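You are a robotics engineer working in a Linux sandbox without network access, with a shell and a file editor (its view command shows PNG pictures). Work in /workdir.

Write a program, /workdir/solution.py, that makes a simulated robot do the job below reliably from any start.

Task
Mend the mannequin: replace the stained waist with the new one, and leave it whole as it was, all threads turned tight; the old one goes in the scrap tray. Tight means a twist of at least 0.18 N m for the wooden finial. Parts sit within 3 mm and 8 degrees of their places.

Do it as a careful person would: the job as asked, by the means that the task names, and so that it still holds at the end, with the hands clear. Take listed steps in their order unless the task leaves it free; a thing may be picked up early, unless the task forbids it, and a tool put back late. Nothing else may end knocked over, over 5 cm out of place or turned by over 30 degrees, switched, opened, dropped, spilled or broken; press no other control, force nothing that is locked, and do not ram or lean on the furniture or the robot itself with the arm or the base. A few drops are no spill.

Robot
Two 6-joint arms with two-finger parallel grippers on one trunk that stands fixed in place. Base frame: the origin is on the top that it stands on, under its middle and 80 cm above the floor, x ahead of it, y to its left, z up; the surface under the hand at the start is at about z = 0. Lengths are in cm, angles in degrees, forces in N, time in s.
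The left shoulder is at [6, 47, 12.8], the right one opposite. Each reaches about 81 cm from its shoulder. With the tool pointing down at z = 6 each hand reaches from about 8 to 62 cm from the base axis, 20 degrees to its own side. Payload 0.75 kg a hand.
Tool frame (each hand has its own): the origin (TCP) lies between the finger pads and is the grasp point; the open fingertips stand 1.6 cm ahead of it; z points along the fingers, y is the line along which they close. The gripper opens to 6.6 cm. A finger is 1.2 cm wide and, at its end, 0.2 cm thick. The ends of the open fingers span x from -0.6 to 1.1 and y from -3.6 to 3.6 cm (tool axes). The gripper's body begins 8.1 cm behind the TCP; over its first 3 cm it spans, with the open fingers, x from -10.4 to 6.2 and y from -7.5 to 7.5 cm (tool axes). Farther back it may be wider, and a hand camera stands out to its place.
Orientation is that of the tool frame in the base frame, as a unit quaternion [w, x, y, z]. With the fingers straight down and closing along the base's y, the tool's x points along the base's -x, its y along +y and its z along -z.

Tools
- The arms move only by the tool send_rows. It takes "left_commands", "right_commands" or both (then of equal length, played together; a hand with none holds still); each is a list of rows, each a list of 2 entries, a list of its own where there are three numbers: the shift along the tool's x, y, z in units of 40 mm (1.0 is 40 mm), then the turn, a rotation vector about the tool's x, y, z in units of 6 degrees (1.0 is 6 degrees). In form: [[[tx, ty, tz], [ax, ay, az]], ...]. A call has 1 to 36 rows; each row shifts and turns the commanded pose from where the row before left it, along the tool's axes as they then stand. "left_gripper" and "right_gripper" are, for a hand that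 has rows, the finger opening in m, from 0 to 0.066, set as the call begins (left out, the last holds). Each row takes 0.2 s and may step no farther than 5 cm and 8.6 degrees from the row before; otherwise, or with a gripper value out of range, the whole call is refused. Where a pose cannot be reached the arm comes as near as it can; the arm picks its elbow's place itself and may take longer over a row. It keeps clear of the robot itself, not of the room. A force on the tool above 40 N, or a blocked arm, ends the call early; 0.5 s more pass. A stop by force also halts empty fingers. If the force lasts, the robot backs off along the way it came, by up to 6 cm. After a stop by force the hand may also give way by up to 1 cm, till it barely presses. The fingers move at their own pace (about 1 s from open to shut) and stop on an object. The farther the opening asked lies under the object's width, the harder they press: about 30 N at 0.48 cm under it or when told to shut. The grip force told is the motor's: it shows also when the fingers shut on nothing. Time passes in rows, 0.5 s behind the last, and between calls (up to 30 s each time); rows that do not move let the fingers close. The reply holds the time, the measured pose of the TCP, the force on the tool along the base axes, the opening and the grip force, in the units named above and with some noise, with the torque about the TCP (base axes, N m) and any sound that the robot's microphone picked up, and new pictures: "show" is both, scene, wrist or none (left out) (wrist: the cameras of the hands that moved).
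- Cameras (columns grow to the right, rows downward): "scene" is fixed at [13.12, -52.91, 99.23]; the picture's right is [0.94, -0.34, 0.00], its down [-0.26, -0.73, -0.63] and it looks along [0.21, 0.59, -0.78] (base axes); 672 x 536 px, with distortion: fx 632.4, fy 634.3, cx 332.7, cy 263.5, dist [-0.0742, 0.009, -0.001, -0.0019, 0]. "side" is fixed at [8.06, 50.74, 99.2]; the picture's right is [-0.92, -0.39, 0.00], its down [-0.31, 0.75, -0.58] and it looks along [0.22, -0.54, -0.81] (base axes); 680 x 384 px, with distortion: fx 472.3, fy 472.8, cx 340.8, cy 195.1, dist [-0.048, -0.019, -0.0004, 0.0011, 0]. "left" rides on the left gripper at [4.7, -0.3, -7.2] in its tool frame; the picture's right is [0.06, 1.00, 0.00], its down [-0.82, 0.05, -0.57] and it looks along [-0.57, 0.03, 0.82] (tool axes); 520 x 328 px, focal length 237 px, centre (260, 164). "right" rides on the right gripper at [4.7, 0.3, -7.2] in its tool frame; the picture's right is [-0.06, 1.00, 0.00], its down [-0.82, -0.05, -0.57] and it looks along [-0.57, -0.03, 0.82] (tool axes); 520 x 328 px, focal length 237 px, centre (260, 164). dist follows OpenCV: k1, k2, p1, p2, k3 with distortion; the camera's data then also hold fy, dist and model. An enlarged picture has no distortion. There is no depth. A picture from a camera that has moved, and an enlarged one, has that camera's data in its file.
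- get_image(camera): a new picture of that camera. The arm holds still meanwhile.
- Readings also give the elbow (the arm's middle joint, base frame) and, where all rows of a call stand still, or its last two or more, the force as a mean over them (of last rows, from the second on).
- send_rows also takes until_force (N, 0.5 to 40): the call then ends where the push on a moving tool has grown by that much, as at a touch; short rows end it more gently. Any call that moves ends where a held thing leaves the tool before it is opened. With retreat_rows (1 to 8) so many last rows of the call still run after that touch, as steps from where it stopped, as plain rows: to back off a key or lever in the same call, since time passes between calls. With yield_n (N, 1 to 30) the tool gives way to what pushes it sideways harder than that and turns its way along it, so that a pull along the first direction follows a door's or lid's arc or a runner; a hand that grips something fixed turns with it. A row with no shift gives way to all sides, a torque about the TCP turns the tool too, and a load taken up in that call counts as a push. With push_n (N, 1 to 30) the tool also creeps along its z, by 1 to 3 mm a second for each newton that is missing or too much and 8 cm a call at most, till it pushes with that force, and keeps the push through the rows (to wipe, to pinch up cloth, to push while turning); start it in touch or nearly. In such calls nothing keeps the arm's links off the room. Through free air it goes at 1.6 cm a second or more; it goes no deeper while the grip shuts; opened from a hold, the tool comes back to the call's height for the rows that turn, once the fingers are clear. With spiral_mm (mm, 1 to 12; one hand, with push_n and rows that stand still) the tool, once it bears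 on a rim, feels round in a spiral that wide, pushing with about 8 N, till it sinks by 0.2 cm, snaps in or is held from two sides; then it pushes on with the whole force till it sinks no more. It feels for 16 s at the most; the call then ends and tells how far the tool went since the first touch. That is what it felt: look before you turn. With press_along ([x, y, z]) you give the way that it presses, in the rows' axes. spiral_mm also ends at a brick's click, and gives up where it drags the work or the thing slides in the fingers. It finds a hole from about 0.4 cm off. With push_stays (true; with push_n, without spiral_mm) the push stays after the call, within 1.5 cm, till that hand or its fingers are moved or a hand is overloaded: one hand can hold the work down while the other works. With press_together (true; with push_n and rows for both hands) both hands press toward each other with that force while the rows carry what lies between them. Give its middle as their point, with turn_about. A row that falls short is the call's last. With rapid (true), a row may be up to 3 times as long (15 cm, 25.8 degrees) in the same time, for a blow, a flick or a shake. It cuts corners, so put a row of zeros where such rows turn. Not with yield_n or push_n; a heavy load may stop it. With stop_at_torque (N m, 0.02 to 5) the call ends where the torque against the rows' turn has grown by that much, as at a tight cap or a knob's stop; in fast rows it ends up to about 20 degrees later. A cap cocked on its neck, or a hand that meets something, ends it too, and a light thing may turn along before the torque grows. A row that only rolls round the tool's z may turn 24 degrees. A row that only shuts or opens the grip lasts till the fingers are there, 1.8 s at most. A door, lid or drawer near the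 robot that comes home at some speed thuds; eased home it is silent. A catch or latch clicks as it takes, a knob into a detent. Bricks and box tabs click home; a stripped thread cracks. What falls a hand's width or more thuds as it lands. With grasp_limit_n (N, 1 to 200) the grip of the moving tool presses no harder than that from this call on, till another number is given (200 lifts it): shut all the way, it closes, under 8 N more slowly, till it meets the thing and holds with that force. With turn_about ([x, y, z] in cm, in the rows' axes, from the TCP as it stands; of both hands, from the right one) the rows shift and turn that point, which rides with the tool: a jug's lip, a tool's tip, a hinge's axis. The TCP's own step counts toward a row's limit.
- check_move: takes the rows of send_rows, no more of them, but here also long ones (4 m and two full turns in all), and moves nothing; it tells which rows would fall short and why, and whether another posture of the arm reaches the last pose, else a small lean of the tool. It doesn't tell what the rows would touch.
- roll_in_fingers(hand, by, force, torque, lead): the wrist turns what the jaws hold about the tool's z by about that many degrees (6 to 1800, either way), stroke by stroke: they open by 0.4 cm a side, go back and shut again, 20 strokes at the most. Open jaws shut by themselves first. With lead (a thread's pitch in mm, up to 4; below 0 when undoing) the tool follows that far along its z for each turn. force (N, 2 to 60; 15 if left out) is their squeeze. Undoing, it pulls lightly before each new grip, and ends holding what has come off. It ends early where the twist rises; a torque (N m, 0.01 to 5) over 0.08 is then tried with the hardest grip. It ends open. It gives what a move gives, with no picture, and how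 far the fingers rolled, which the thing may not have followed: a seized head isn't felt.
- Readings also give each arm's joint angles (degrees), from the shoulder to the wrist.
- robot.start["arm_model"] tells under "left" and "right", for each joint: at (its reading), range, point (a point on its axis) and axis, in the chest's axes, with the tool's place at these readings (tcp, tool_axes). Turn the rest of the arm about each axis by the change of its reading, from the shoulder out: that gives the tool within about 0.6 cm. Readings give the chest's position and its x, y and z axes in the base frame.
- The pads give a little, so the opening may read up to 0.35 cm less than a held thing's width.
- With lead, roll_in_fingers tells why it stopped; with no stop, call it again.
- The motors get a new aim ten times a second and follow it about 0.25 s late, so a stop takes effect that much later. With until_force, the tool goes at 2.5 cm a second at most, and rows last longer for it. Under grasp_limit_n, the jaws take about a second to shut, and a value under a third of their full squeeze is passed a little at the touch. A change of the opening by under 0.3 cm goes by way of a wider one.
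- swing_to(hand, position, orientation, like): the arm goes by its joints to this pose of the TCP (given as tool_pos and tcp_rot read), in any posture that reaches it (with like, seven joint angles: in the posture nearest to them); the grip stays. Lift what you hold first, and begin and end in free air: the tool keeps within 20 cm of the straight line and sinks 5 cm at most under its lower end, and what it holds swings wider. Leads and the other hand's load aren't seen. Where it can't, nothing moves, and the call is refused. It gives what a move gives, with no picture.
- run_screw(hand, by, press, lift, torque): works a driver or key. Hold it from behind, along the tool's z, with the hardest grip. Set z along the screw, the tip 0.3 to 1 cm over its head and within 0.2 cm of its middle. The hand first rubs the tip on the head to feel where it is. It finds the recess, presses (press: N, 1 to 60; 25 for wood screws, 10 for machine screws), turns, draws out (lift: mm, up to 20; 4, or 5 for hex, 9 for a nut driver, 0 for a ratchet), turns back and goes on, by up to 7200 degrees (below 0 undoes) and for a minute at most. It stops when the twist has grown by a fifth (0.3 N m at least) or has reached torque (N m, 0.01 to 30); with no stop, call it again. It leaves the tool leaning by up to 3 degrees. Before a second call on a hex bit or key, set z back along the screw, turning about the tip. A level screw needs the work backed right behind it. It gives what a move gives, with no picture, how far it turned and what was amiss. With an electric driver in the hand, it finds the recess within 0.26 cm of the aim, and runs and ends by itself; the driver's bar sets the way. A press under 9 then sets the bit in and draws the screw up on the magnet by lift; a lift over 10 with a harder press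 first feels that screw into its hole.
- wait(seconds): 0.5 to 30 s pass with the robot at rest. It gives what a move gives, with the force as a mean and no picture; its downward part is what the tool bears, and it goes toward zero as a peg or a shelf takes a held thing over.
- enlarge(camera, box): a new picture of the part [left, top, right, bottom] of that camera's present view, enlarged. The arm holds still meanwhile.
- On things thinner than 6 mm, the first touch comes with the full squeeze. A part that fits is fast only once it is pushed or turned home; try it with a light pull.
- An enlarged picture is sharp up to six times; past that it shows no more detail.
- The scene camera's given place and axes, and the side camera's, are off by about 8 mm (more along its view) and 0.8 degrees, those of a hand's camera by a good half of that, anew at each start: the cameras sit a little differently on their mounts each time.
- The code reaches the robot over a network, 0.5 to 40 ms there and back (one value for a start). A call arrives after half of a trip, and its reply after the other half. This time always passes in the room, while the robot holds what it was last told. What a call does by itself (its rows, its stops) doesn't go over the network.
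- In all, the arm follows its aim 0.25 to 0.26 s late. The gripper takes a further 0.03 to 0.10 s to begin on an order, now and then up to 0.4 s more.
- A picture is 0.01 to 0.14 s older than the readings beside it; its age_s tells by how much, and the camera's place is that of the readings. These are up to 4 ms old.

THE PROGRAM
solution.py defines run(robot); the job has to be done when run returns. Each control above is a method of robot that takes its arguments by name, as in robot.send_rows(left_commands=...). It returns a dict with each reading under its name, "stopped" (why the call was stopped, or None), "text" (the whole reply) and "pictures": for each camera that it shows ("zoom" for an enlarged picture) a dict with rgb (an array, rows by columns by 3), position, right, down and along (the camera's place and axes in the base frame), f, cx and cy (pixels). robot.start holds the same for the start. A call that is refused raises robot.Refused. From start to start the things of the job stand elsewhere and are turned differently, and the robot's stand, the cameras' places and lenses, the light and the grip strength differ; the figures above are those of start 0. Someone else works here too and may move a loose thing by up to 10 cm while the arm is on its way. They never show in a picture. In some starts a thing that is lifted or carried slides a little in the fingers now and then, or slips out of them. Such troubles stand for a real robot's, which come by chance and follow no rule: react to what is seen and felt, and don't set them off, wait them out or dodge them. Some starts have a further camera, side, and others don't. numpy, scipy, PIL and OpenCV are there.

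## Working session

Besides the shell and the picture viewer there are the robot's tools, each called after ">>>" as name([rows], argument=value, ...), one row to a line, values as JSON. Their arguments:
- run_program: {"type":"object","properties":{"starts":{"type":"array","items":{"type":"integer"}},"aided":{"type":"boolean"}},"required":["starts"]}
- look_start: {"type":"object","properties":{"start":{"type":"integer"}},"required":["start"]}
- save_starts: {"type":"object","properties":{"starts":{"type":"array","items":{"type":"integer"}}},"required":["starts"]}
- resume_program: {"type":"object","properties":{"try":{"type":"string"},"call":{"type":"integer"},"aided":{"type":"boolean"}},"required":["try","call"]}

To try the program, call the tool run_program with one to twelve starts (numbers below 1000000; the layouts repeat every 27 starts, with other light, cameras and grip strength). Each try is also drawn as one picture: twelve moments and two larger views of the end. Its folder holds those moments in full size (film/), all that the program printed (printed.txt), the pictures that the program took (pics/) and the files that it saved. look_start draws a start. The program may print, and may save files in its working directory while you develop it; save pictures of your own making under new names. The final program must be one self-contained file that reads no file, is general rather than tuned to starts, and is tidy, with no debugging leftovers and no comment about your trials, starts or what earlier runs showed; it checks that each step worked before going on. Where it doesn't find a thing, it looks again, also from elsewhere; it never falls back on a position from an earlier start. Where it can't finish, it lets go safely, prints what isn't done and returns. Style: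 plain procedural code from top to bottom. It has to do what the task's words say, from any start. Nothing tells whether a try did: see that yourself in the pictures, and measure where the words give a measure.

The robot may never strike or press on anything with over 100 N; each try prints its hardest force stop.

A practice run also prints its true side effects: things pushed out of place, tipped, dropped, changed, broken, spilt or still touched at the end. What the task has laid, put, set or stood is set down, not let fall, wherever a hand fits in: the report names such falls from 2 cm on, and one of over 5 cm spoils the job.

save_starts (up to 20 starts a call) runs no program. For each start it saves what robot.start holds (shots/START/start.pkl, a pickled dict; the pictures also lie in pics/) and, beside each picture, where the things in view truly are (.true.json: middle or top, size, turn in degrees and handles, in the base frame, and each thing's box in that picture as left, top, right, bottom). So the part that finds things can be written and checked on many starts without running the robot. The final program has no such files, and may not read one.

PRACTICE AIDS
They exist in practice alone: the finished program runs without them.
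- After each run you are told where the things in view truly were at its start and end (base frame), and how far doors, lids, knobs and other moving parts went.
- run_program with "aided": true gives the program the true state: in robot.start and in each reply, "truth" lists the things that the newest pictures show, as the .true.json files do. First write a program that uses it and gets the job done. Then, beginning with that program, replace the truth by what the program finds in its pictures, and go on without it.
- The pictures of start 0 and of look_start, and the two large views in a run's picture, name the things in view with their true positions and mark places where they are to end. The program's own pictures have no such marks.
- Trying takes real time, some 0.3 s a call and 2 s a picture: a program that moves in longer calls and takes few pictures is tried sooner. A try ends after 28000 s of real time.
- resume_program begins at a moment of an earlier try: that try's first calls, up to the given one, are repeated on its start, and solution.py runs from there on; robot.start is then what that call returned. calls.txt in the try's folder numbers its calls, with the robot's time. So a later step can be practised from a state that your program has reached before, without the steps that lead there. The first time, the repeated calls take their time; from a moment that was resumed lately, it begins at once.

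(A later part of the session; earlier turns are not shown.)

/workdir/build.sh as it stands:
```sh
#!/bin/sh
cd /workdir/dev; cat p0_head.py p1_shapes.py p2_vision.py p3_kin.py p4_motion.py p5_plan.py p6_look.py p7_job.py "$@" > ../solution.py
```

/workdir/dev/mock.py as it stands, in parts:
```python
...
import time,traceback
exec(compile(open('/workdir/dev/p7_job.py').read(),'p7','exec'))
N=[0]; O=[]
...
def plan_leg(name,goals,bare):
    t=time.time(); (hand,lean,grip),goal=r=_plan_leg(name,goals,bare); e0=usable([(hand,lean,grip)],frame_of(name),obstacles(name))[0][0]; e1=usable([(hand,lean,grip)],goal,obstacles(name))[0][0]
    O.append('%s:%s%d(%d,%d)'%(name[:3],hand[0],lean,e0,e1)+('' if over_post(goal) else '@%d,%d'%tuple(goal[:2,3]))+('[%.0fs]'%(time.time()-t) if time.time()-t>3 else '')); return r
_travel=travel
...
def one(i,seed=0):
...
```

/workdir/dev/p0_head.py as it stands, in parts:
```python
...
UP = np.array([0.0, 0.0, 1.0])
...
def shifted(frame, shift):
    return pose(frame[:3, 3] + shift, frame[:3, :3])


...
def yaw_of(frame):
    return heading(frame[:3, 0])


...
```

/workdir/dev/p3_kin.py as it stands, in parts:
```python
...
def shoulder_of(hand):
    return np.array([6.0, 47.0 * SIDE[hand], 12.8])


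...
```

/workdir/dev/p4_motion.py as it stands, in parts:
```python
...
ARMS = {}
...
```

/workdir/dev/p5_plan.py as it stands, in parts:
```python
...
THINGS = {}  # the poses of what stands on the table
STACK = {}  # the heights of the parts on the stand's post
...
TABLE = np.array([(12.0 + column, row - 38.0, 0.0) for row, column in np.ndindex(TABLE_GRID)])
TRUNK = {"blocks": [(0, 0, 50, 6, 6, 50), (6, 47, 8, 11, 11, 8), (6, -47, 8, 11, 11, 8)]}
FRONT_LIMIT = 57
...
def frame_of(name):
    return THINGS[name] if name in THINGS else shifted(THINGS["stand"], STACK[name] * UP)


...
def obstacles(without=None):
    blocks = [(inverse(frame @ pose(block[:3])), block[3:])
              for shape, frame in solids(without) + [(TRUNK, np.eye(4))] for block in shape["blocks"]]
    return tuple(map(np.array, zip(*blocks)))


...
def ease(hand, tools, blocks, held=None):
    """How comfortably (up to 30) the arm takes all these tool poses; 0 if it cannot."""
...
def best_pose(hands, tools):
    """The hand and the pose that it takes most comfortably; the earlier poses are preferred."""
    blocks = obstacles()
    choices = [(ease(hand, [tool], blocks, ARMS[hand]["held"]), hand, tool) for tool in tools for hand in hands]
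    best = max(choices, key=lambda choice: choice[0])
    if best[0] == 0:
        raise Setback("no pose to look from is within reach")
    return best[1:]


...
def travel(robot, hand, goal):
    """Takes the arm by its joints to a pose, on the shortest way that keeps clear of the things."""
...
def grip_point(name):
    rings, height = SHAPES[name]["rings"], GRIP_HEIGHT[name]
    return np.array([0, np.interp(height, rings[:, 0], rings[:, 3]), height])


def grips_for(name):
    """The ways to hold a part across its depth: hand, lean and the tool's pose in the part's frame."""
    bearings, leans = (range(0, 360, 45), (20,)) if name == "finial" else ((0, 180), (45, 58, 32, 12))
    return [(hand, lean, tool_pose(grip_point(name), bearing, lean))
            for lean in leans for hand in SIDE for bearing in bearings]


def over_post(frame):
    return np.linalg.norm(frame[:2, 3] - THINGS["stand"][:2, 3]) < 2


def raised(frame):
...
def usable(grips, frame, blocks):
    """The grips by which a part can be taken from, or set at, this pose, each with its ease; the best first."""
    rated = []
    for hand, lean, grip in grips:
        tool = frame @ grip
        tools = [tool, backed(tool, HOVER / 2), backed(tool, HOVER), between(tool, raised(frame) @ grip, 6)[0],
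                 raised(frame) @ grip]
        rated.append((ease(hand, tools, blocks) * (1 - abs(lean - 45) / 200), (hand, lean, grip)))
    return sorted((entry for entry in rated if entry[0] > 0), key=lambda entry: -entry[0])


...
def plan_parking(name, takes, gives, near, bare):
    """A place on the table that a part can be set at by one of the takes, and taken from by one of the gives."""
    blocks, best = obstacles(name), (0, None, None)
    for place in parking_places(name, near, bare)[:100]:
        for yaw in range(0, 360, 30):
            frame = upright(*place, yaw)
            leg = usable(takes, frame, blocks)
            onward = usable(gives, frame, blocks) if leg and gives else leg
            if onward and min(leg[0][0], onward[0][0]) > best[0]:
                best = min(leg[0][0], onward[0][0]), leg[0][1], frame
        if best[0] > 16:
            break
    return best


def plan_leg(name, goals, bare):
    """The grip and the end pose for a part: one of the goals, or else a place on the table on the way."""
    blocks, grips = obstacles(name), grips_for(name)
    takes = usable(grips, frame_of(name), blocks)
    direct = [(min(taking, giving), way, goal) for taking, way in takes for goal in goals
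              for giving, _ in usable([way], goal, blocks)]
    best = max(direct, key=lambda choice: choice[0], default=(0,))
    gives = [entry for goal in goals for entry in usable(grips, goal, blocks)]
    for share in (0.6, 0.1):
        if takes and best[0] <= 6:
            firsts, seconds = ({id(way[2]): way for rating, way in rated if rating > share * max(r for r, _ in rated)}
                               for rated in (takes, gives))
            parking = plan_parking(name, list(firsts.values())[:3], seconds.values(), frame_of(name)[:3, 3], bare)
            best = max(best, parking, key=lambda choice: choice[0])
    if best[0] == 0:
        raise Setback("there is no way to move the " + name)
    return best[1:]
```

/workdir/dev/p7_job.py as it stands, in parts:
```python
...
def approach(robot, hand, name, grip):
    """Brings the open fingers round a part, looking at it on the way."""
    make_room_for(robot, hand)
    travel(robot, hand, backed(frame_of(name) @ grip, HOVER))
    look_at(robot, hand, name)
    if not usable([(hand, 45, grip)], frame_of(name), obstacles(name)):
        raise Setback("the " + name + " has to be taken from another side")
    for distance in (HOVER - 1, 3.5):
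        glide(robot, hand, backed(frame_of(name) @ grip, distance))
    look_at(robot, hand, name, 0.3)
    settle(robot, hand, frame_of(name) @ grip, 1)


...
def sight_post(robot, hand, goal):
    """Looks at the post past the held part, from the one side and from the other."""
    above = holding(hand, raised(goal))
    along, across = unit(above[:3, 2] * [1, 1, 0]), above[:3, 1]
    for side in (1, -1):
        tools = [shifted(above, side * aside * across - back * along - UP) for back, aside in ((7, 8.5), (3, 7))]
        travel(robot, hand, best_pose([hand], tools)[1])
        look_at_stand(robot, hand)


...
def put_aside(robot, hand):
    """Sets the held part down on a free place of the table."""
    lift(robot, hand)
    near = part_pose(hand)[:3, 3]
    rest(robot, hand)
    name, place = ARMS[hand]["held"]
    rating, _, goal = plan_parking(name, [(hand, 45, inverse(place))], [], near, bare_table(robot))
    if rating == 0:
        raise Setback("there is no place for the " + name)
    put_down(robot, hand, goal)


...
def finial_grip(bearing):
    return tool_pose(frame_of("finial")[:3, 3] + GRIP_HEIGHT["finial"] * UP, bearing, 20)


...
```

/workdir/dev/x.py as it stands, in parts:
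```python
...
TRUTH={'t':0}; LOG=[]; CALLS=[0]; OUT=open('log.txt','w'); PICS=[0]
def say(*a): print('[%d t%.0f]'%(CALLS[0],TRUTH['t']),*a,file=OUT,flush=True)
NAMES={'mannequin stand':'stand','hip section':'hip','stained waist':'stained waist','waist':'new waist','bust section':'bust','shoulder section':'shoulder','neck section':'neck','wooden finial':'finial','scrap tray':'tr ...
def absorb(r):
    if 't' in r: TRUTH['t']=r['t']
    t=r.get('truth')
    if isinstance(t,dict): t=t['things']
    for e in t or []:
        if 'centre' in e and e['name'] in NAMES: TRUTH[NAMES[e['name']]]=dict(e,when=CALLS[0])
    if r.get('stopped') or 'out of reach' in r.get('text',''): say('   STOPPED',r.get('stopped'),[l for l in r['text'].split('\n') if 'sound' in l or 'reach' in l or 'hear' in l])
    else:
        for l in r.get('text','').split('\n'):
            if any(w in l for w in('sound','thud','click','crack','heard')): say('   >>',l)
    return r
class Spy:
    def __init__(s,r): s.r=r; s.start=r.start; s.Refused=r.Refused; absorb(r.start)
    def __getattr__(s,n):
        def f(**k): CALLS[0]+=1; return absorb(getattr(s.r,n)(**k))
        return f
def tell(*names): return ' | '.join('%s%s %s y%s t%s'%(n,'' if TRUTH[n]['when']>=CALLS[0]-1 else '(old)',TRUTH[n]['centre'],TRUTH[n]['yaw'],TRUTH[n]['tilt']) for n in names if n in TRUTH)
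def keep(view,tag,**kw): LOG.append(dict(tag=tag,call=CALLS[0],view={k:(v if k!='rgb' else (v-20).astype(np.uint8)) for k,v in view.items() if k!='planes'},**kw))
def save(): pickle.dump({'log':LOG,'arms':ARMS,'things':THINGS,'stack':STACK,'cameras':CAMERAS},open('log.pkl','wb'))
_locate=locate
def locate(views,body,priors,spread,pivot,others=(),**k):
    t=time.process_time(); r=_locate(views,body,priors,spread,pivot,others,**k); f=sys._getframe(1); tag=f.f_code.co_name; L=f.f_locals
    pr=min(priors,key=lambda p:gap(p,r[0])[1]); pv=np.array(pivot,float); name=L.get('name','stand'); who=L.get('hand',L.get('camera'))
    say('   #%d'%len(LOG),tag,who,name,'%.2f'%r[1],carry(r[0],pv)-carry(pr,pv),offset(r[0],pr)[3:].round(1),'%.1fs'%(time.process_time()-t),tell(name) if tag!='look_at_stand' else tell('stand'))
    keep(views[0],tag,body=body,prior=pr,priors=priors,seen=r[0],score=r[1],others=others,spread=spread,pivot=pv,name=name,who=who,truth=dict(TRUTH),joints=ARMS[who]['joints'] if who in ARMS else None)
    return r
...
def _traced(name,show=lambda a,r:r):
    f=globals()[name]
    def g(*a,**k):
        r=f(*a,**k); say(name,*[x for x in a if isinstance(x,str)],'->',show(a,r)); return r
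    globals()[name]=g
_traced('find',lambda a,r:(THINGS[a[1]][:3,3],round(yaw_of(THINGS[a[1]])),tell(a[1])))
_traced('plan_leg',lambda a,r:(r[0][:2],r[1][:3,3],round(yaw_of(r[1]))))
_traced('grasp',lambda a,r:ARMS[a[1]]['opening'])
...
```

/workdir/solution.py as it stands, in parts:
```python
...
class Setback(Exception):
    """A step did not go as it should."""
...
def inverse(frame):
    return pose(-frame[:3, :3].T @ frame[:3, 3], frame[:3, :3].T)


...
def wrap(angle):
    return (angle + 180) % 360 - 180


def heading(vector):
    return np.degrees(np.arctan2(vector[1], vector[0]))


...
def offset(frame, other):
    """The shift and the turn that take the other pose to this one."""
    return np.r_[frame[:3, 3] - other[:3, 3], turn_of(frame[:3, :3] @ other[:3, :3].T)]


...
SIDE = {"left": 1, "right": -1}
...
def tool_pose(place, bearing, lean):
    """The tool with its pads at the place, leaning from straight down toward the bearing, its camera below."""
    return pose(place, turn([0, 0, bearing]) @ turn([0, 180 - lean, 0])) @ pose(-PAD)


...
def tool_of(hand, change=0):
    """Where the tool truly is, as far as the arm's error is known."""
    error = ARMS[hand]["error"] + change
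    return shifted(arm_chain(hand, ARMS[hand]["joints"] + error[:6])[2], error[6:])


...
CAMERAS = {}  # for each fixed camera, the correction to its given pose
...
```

View /workdir/v/a.png

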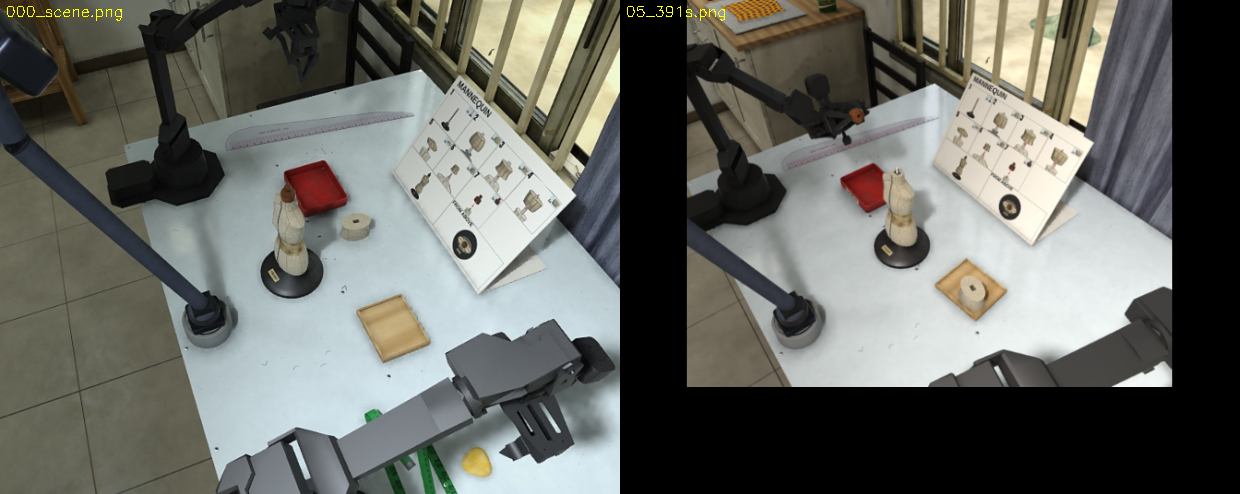

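```bash
cd /workdir; python3 - <<'E'
def sub(f,a,b):
    s=open(f).read(); assert s.count(a)==1,(f,a,s.count(a)); open(f,'w').write(s.replace(a,b))
f='dev/p5_plan.py'
sub(f,'[(0, 0, 50, 6, 6, 50), (6, 47','[(0, 0, 50, 4.5, 4.5, 50), (0, 0, 6, 6, 6, 6), (6, 47')
sub(f,'''        rated.append((ease(hand, tools, blocks) * (1 - abs(lean - 45) / 200), (hand, lean, grip)))
''','''        line = np.linspace(shoulder_of(hand), frame[:3, 3], 20) - THINGS["stand"][:3, 3]
        passing = 1 if over_post(frame) else min(1, np.linalg.norm(line[:-2, :2], axis=1).min() / 15) ** 2
        rated.append((ease(hand, tools, blocks) * passing * (1 - abs(lean - 45) / 200), (hand, lean, grip)))
''')
f='dev/p7_job.py'
sub(f,'''    for side in (1, -1):
        tools = [shifted(above, side * aside * across - back * along - UP) for back, aside in ((7, 8.5), (3, 7))]
        travel(robot, hand, best_pose([hand], tools)[1])
''','''    for side in (1, -1):
        ways = [(7, 8.5 * side), (3, 7 * side), (0, 6.5 * side), (5, -8 * side)]
        travel(robot, hand, best_pose([hand], [shifted(above, aside * across - back * along - UP) for back, aside in ways])[1])
''')
f='dev/p5_plan.py'
sub(f,'''    choices = [(ease(hand, [tool], blocks, ARMS[hand]["held"]), hand, tool) for tool in tools for hand in hands]
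''','''    choices = [(min(15, ease(hand, [tool], blocks, ARMS[hand]["held"])), hand, tool) for tool in tools for hand in hands]
''')
E
(timeout 500 python3 dev/mock.py 0 27 > /tmp/m1.txt 2>&1 &) ; timeout 500 python3 dev/mock.py 0 27 1 > /tmp/m2.txt 2>&1; sleep 5; cat /tmp/m1.txt | cut -c1-230; grep -c . /tmp/m2.txt; grep "FAIL\|LIMIT\|Error" /tmp/m2.txt | sed 's/nec:.*sta://'
```

```text
0 2481 3s nec:l45(23,29)@48,2 sho:r45(16,29)@22,-22 bus:l45(28,30)@18,22 fin@20,7 sta:l58(25,23)@36,18 new:r32(28,19)@18,-8 new:r58(22,25) bus:l45(30,28) sho:r45(29,16) nec:l45(29,23) fin:r20(24,26)
1 2678 4s nec:l45(23,29)@20,12 sho:l45(16,29)@18,26 bus:l45(28,30)@48,2 fin@20,-23 sta:l58(3,23)@34,2 sta:l32(28,28)@36,18 new:r12(25,25)@48,-14 new:r58(25,25) bus:l45(30,28) sho:l45(29,16) nec:l45(29,23) fin:r20(26,26)
2 2247 2s nec:l45(23,29)@48,2 sho:l45(16,29)@18,10 bus:l45(28,25)@18,28 fin@19,-15 sta:l58(25,24)@36,18 new:r58(16,25) bus:l45(25,28) sho:l45(29,16) nec:l45(29,23) fin:r20(26,26)
3 2483 3s nec:l45(23,29)@18,10 sho:r45(16,29)@48,-14 bus:l45(28,30)@18,22 fin@24,-23 sta:r58(25,17)@50,2 sta:l45(26,30)@34,17 new:r58(7,25) bus:l45(30,28) sho:r45(29,16) nec:l45(29,23) fin:r20(26,26)
4 2517 3s nec:r45(23,29)@18,-10 sho:r45(16,29)@48,-4 bus:r45(28,30)@22,-24 fin@20,24 sta:l58(14,15)@36,28 new:l32(28,22)@50,8 new:r58(14,24) bus:r45(30,28) sho:r45(29,16) nec:r45(29,23) fin:l20(26,26)
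5 2467 2s nec:l45(23,29)@20,14 sho:r45(16,29)@22,-22 bus:l45(28,26)@18,28 fin@17,-8 sta:l58(25,16)@36,23 new:r32(23,28)@48,-26 new:r58(25,25) bus:l45(26,28) sho:r45(29,16) nec:l45(29,23) fin:l20(18,13)
6 2274 2s nec:r45(23,29)@48,-10 sho:l45(16,29)@18,22 bus:l45(28,30)@48,2 fin@20,7 sta:l58(25,24)@36,18 new:r58(25,25) bus:l45(30,28) sho:l45(29,16) nec:r45(29,23) fin:r20(24,26)
7 2367 2s nec:r45(23,29)@48,-6 sho:l45(16,29)@18,24 bus:r45(28,30)@18,-26 fin@17,10 sta:l58(25,16)@36,23 new:r58(19,25) bus:r45(30,28) sho:l45(29,16) nec:r45(29,23) fin:l20(26,14)
8 2479 3s nec:l32(21,24)@46,-4 sho:l45(16,29)@18,24 bus:r45(28,30)@48,-16 fin@20,9 sta:l58(23,24)@36,18 new:r32(27,26)@18,-26 new:r58(16,25) bus:r45(30,28) sho:l45(29,16) nec:l32(24,21) fin:r20(15,26)
9 2274 2s nec:l45(23,29)@18,12 sho:r45(16,29)@48,-26 bus:l45(28,30)@48,0 fin@22,-22 sta:l58(20,24)@34,17 new:r58(25,18) bus:l45(30,28) sho:r45(29,16) nec:l45(29,23) fin:r20(26,26)
10 2416 2s nec:l45(23,29)@18,16 sho:r45(16,29)@18,-10 bus:r45(28,30)@48,-6 fin@48,8 sta:l58(25,15)@36,28 new:r32(28,28)@24,-26 new:r58(22,25) bus:r45(30,28) sho:r45(29,16) nec:l45(29,23) fin:l20(20,26)
11 2481 3s nec:r45(23,29)@22,-14 sho:r45(16,29)@48,-12 bus:r45(28,30)@18,-26 fin@19,22 sta:r58(25,25)@38,-6 sta:l32(8,21)@36,23 new:r58(10,25) bus:r45(30,28) sho:r45(29,16) nec:r45(29,23) fin:l20(26,26)
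12 2303 2s nec:l45(23,29)@18,14 sho:l45(16,24)@18,28 bus:r45(28,30)@48,-8 fin@46,4 sta:l58(25,17)@36,23 new:r58(6,25) bus:r45(30,28) sho:l45(24,16) nec:l45(29,23) fin:l20(24,17)
13 2328 2s nec:r45(23,29)@36,0 sho:r45(16,29)@22,-12 bus:l45(28,30)@48,8 fin@18,26 sta:l58(21,15)@36,28 new:r58(15,8) bus:l45(30,28) sho:r45(29,16) nec:r45(29,23) fin:l20(25,26)
14 2369 2s nec:l45(23,29)@48,2 sho:r45(16,29)@18,-26 bus:l45(28,30)@18,8 fin@47,-10 sta:l58(25,24)@35,17 new:r32(13,22)@48,-24 new:r58(25,25) bus:l45(30,28) sho:r45(29,16) nec:l45(29,23) fin:r20(26,26)
15 2285 2s nec:l45(23,29)@18,14 sho:l45(16,26)@18,28 bus:r45(28,30)@48,0 fin@22,-19 sta:l58(21,24)@36,18 new:r58(24,13) bus:r45(30,28) sho:l45(26,16) nec:l45(29,23) fin:r20(26,26)
16 2292 3s nec:r45(23,27)@46,-8 sho:l45(16,29)@18,22 bus:l45(28,26)@44,2 fin@18,7 sta:l58(25,24)@36,18 new:r58(14,25) bus:l45(26,28) sho:l45(29,16) nec:r45(27,23) fin:r20(21,26)
17 2295 3s nec:r45(23,29)@48,-10 sho:r45(16,29)@22,-22 bus:l45(28,30)@18,22 fin@20,7 sta:l58(25,24)@36,17 new:r58(28,25) bus:l45(30,28) sho:r45(29,16) nec:r45(29,23) fin:r20(24,25)
18 2713 4s nec:r45(23,29)@22,-12 sho:l45(16,29)@18,24 bus:r45(28,30)@18,-26 fin@38,3 sta:r58(25,15)@50,8 sta:l32(20,21)@36,23 new:r12(25,25)@48,-18 new:r58(25,25) bus:r45(30,28) sho:l45(29,16) nec:r45(29,23) fin:l20(19,26)
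19 2486 3s nec:l45(23,29)@18,10 sho:l45(16,29)@18,24 bus:l45(28,30)@38,0 fin@21,-24 sta:l58(25,24)@36,18 new:l45(20,20)@50,32 new:l58(25,25) bus:l45(30,28) sho:l45(29,16) nec:l45(29,23) fin:r20(26,26)
20 2472 3s nec:r45(23,29)@48,-10 sho:l45(16,29)@18,22 bus:l45(28,30)@48,2 fin@20,7 sta:l58(25,24)@36,18 new:r12(25,18)@18,-26 new:r58(16,25) bus:l45(30,28) sho:l45(29,16) nec:r45(29,23) fin:r20(24,26)
21 2449 3s nec:r45(23,29)@48,-10 sho:r45(16,29)@48,-26 bus:l45(28,30)@18,22 fin@20,7 sta:l58(25,23)@36,18 new:r12(25,25)@18,-14 new:r58(25,25) bus:l45(30,28) sho:r45(29,16) nec:r45(29,23) fin:r20(24,26)
22 2305 2s nec:l45(23,29)@18,12 sho:l32(16,28)@18,26 bus:r45(28,30)@48,-16 fin@20,-20 sta:l58(19,24)@36,18 new:l58(14,19) bus:r45(30,28) sho:l45(21,16) nec:l45(29,23) fin:r20(26,26)
23 2334 2s nec:r45(23,29)@48,-6 sho:l45(16,29)@18,24 bus:l45(28,29)@48,6 fin@17,10 sta:l58(25,16)@36,23 new:r58(25,25) bus:l45(29,28) sho:l45(29,16) nec:r45(29,23) fin:l20(26,13)
24 2311 3s nec:l45(23,29)@48,2 sho:r45(16,29)@48,-14 bus:l45(28,30)@18,22 fin@20,7 sta:l58(25,23)@36,18 new:r58(12,25) bus:l45(30,28) sho:r45(29,16) nec:l45(29,23) fin:r20(24,26)
25 2393 2s nec:r45(23,28)@40,8 sho:r45(16,29)@18,-12 bus:r45(28,30)@24,-26 fin@18,24 sta:l58(22,15)@36,28 new:r58(21,14) bus:r45(30,28) sho:r45(29,16) nec:r45(28,23) fin:l20(26,26)
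26 2345 2s nec:r45(23,29)@22,-14 sho:r45(16,29)@48,-4 bus:r45(28,30)@48,-24 fin@20,19 sta:l58(24,15)@36,28 new:l58(9,24) bus:r45(30,28) sho:r45(29,16) nec:r45(29,23) fin:l20(26,26)
27
1 2295 4s l32(28,28)@36,18 * new:r12(12,25)@48,-14 new:r58(25,25) bus:l45(30,28) sho:l45(29,16) nec:l45(29,23) * FAILED there is no way to move the finial ['put_on', 'move', 'plan_leg', 'plan_leg']
9 1722 2s l58(21,24)@34,17 new:r58(25,14) bus:l45(30,28) sho:r45(29,16) * FAILED there is no way to move the neck ['put_on', 'move', 'plan_leg', 'plan_leg']
19 1154 3s l58(25,24)@36,18 * FAILED there is no way to move the new waist ['put_on', 'move', 'plan_leg', 'plan_leg']
25 1989 2s l58(22,15)@36,28 * new:r58(9,17) bus:r45(30,28) * sho:r45(29,16) * nec:l45(29,23) * FAILED there is no way to move the finial ['put_on', 'move', 'plan_leg', 'plan_leg']
```

```bash
cd /workdir; python3 - <<'E'
def sub(f,a,b):
    s=open(f).read(); assert s.count(a)==1,(f,a,s.count(a)); open(f,'w').write(s.replace(a,b))
f='dev/p5_plan.py'
sub(f,'''            firsts, seconds = ({id(way[2]): way for rating, way in rated if rating > share * max(r for r, _ in rated)}
                               for rated in (takes, gives))
            parking = plan_parking(name, list(firsts.values())[:3], seconds.values(), frame_of(name)[:3, 3], bare)
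            best = max(best, parking, key=lambda choice: choice[0])
''','''            firsts, seconds = ({id(way[2]): way for rating, way in rated if rating > share * max(r for r, _ in rated)}
                               for rated in (takes, gives))
            rating, way, place = plan_parking(name, list(firsts.values())[:4], seconds.values(), frame_of(name)[:3, 3], bare)
            for taking, taken in takes:
                if taken is way and min(rating, taking) > best[0]:
                    best = min(rating, taking), way, place
''')
sub(f,'''    for hand, lean, grip in grips:
        tool = frame @ grip
''','''    for way in grips:
        hand, lean, grip = way
        tool = frame @ grip
''')
sub(f,'(1 - abs(lean - 45) / 200), (hand, lean, grip)))','(1 - abs(lean - 45) / 200), way))')
E
cat > dev/d3.py <<'E'
import sys; sys.argv=['x']; __name__='m'; exec(open('/workdir/dev/mock.py').read())
_p=plan_leg
def plan_leg(name,goals,bare):
    try: return _p(name,goals,bare)
    except Setback:
        print(name,{n:(F[:2,3].round(1).tolist(),round(yaw_of(F))) for n,F in THINGS.items()},[(round(r,1),w[:2]) for r,w in usable(grips_for(name),frame_of(name),obstacles(name))]); raise
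one(1)
for i in (1,9,19,25): one(i,1)
E
python3 dev/d3.py | cut -c1-330
```

```text
1 2525 3s nec:l45(23,29)@20,12 sho:l45(16,29)@18,26 bus:l45(28,30)@48,2 fin@20,-23 sta:l58(3,13)@36,18 new:r12(25,25)@48,-14 new:r58(25,25) bus:l45(30,28) sho:l45(29,16) nec:l45(29,23) fin:r20(26,26)
finial {'stand': ([20.9, -5.8], -63), 'tray': ([36.0, 18.0], -90), 'finial': ([21.9, -15.0], 19), 'stained waist': ([36.0, 18.0], -90)} []
1 2145 3s nec:l45(23,29)@20,12 sho:l45(16,29)@18,26 bus:l45(28,30)@48,2 fin@22,-24 sta:l58(5,13)@36,18 * new:r12(12,25)@48,-14 new:r58(25,25) bus:l45(30,28) sho:l45(29,16) nec:l45(29,23) * FAILED there is no way to move the finial ['put_on', 'move', 'plan_leg', 'plan_leg', 'plan_leg']
neck {'stand': ([22.2, -4.6], -95), 'tray': ([34.9, 17.4], -90), 'finial': ([18.0, -22.0], 0), 'neck': ([24.1, 17.0], -104), 'stained waist': ([34.9, 17.4], 0)} []
9 1722 2s nec:l45(23,29)@18,12 sho:r45(16,29)@48,-26 bus:l45(28,30)@48,0 fin@17,-22 sta:l58(21,24)@34,17 new:r58(25,14) bus:l45(30,28) sho:r45(29,16) * FAILED there is no way to move the neck ['put_on', 'move', 'plan_leg', 'plan_leg', 'plan_leg']
new waist {'stand': ([21.3, -6.9], -109), 'tray': ([36.0, 18.0], -90), 'new waist': ([45.6, -14.3], 111), 'finial': ([22.0, -24.0], 0), 'neck': ([18.0, 10.0], -120), 'shoulder': ([18.0, 24.0], -150), 'bust': ([38.0, 0.0], -120), 'stained waist': ([36.0, 18.0], 0)} [(30.0, ('right', 45)), (28.1, ('right', 32)), (np.float64(25.1),
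19 1154 3s nec:l45(23,29)@18,10 sho:l45(16,29)@18,24 bus:l45(28,30)@38,0 fin@21,-24 sta:l58(25,24)@36,18 * FAILED there is no way to move the new waist ['put_on', 'move', 'plan_leg', 'plan_leg', 'plan_leg']
finial {'stand': ([22.7, 7.8], -90), 'tray': ([36.0, 28.0], -90), 'finial': ([19.8, 17.4], 51), 'stained waist': ([36.0, 28.0], 30)} []
25 1989 2s nec:r45(23,27)@40,8 sho:r45(16,29)@22,-10 bus:r45(28,30)@48,-24 fin@18,24 sta:l58(22,15)@36,28 * new:r58(9,17) bus:r45(30,28) * sho:r45(29,16) * nec:l45(29,23) * FAILED there is no way to move the finial ['put_on', 'move', 'plan_leg', 'plan_leg', 'plan_leg']
```

```bash
cd /workdir; python3 - <<'E'
def sub(f,a,b):
    s=open(f).read(); assert s.count(a)==1,(f,a,s.count(a)); open(f,'w').write(s.replace(a,b))
def between(f,a,b,new):
    s=open(f).read(); i=s.index(a); j=s.index(b,i) if b else len(s); open(f,'w').write(s[:i]+new+s[j:])
f='dev/p5_plan.py'
between(f,'def grips_for','def over_post','''def grips_for(name):
    """The ways to hold a part: the hand, how well the way is liked and the tool's pose in the part's frame.

    Sections are held across their depth; the round parts can be held from any side."""
    leans = {20: 0.9, 45: 0.3, 60: 0.25} if name == "finial" else {45: 1, 58: 0.93, 32: 0.93, 12: 0.83}
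    bearings = range(0, 360, 45 if name in ("finial", "neck") else 180)
    return [(hand, liking * (0.3 if name == "neck" and bearing % 180 else 1), tool_pose(grip_point(name), bearing, lean))
            for lean, liking in leans.items() for hand in SIDE for bearing in bearings]


''')
sub(f,'hand, lean, grip = way','hand, liking, grip = way')
sub(f,'* passing * (1 - abs(lean - 45) / 200)','* passing * liking')
sub(f,'''            firsts, seconds = ({id(way[2]): way for rating, way in rated if rating > share * max(r for r, _ in rated)}
                               for rated in (takes, gives))
            rating, way, place = plan_parking(name, list(firsts.values())[:4], seconds.values(), frame_of(name)[:3, 3], bare)
''','''            firsts, seconds = ([way for rating, way in rated if rating > share * rated[0][0]] for rated in (takes, gives))
            rating, way, place = plan_parking(name, firsts[:4], seconds, frame_of(name)[:3, 3], bare)
''')
sub(f,'''    gives = [entry for goal in goals for entry in usable(grips, goal, blocks)]
''','''    gives = {id(way): (rating, way) for goal in goals[:3] for rating, way in usable(grips, goal, blocks)}
    gives = sorted(gives.values(), key=lambda entry: -entry[0])
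''')
f='dev/p7_job.py'
sub(f,'[(hand, 45, grip)]','[(hand, 1, grip)]'); sub(f,'[(hand, 45, inverse(place))]','[(hand, 1, inverse(place))]')
sub('dev/mock.py',"hand[0],lean,e0","hand[0],round(np.degrees(np.arccos(-grip[2,2]))),e0")
f='dev/x.py'
between(f,'def absorb','class Spy','''def absorb(r):
    if 't' in r: TRUTH['t']=r['t']
    t=r.get('truth')
    if isinstance(t,dict): t=t['things']
    for e in t or []:
        if 'centre' in e and e['name'] in NAMES:
            n=NAMES[e['name']]; o=TRUTH.get(n)
            if any(A['held'] and A['held'][0]==n for A in ARMS.values()): HELD[n]=CALLS[0]
            if o and o['when']>HELD.get(n,-1) and (np.linalg.norm(np.subtract(o['centre'],e['centre']))>1 or abs(o['tilt']-e['tilt'])>10 or n!='finial' and abs(wrap(o['yaw']-e['yaw']))>6): say('   MOVED',n,'since',o['when'],o['centre'],o['yaw'],'->',e['centre'],e['yaw'],'tilt',e['tilt'])
            TRUTH[n]=dict(e,when=CALLS[0])
    for A in ARMS.values():
        if A['held']: HELD[A['held'][0]]=CALLS[0]+1
    if r.get('stopped') or 'out of reach' in r.get('text',''): say('   STOPPED',r.get('stopped'),[l for l in r['text'].split('\\n') if 'sound' in l or 'reach' in l or 'hear' in l])
    else:
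        for l in r.get('text','').split('\\n'):
            if any(w in l for w in('sound','thud','click','crack','heard')): say('   >>',l)
    return r
HELD={}; SB=[]
def _init(s,m):
    Exception.__init__(s,m); say('SETBACK',m,[f.name for f in traceback.extract_stack()[:-1] if 'solution' in f.filename and f.name not in('g','run','_run','persist')]); SB.append(m)
    pickle.dump({'log':[],'arms':ARMS,'things':THINGS,'stack':STACK,'cameras':CAMERAS},open('sb%d.pkl'%CALLS[0],'wb'))
Setback.__init__=_init
''')
between(f,"_traced('plan_leg'",None,'''_traced('plan_leg',lambda a,r:(r[0][0],round(np.degrees(np.arccos(-r[0][2][2,2]))),r[1][:3,3],round(yaw_of(r[1]))))
_traced('grasp',lambda a,r:ARMS[a[1]]['opening'])
_traced('acquaint',lambda a,r:ARMS[a[1]]['error'])
_traced('faced_by_tape',lambda a,r:None if r is None else round(yaw_of(r)))
_traced('stroke',lambda a,r:(r,a[4],round(a[3]-a[2])))
_traced('measure_height',lambda a,r:(round(r,2),tell(a[2],'stand')))
_traced('lower',lambda a,r:(round(r[0],2),r[1]))
for _n in('comes_off','reach_for_finial','find_on_post','thread_on'): _traced(_n)
_sweep=sweep
def sweep(robot,hand,start,end,*a,**k):
    r=_sweep(robot,hand,start,end,*a,**k); A=ARMS[hand]
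    if a: say('      sweep',round(wrap(heading(tool_of(hand)[:3,2])-start)),'t6 %.2f'%(A['torque']@A['read'][:3,2]),'Tz',A['torque'][2],'F',A['force'],'g',A['opening'],'rise %.2f'%a[1],offset(tool_of(hand),finial_grip(heading(tool_of(hand)[:3,2])))[:3])
    return r
_persist=persist
def persist(robot,step,name):
    pickle.dump({'log':[],'arms':ARMS,'things':THINGS,'stack':STACK,'cameras':CAMERAS},open('st%d.pkl'%CALLS[0],'wb'))
    say('STEP',step.__name__,name); return _persist(robot,step,name)
_run=run
def run(robot):
    try: _run(Spy(robot))
    except Exception: say(traceback.format_exc()); print(traceback.format_exc()[-300:])
    print(len(SB),'setbacks:',*dict.fromkeys(SB),sep=' | '); save()
''')
E
(timeout 500 python3 dev/mock.py 0 27 2 > /tmp/m1.txt 2>&1 &) ; timeout 500 python3 dev/mock.py 0 27 1 > /tmp/m2.txt 2>&1; sleep 8; cat /tmp/m1.txt /tmp/m2.txt| grep "FAIL\|LIMIT\|Error\|s\]\|s}" | sed 's/nec:.*sta://' | cut -c1-200; wc -l /tmp/m?.txt; ./build.sh x.py; python3 -m pyflakes solution.py 2>&1 | head
```

```text
2 2565 14s l58(25,24)@36,18 * new:r32(13,27)@48,-20 new:r58(24,25) bus:l45(24,28) * sho:l45(29,16) * nec:l45(0,8)@18,6[11s] nec:r32(24,21) fin:r20(27,27)
7 2541 18s l58(25,16)@36,23 * new:r58(24,25) * bus:r58(17,26) sho:l45(29,16) * nec:r45(2,8)@24,-12[15s] nec:r32(27,21) fin:l20(27,13)
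10 2598 27s l58(25,15)@36,28 new:r45(30,30)@24,-26 new:r58(22,25) bus:r45(30,28) * sho:r45(29,16) * nec:l45(4,8)@16,12[25s] nec:l45(25,23) fin:l20(20,27)
1 2517 12s l58(5,13)@36,18 * new:r12(12,24)@48,-14 new:r58(24,25) bus:l45(30,28) sho:l45(29,16) nec:l45(29,23) * fin:r45(4,9)[9s]
9 2428 12s l58(20,24)@34,17 new:r58(24,14) bus:l45(30,28) sho:r45(29,16) * nec:l45(6,8)@50,4[9s] nec:l45(28,23) fin:r20(27,27)
19 1154 3s l58(25,24)@36,18 * FAILED there is no way to move the new waist ['put_on', 'move', 'plan_leg', 'plan_leg']
25 2383 9s l58(22,15)@36,28 * new:r58(9,17) bus:r45(30,28) * sho:r45(29,16) * nec:l45(29,23) * fin:l45(0,2)[7s]
  15 /tmp/m1.txt
  27 /tmp/m2.txt
  42 total
python3.13: No module named pyflakes
```

```bash
cd /workdir; python3 - <<'E'
def sub(f,a,b):
    s=open(f).read(); assert s.count(a)==1,(f,a,s.count(a)); open(f,'w').write(s.replace(a,b))
sub('dev/p5_plan.py','''        if best[0] > 16:
''','''        if best[0] and best[0] > 16 * best[1][1]:
''')
E
./build.sh x.py; python3 - <<'E'
import ast,builtins,sys
src=open('/workdir/solution.py').read(); t=ast.parse(src)
defined=set(dir(builtins))
for n in ast.walk(t):
    if isinstance(n,(ast.FunctionDef,ast.ClassDef)): defined.add(n.name)
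    elif isinstance(n,ast.Name) and isinstance(n.ctx,ast.Store): defined.add(n.id)
    elif isinstance(n,ast.arg): defined.add(n.arg)
    elif isinstance(n,ast.alias): defined.add(n.asname or n.name)
    elif isinstance(n,ast.ExceptHandler) and n.name: defined.add(n.name)
print({n.id for n in ast.walk(t) if isinstance(n,ast.Name) and n.id not in defined})
E
```

```text
set()
```

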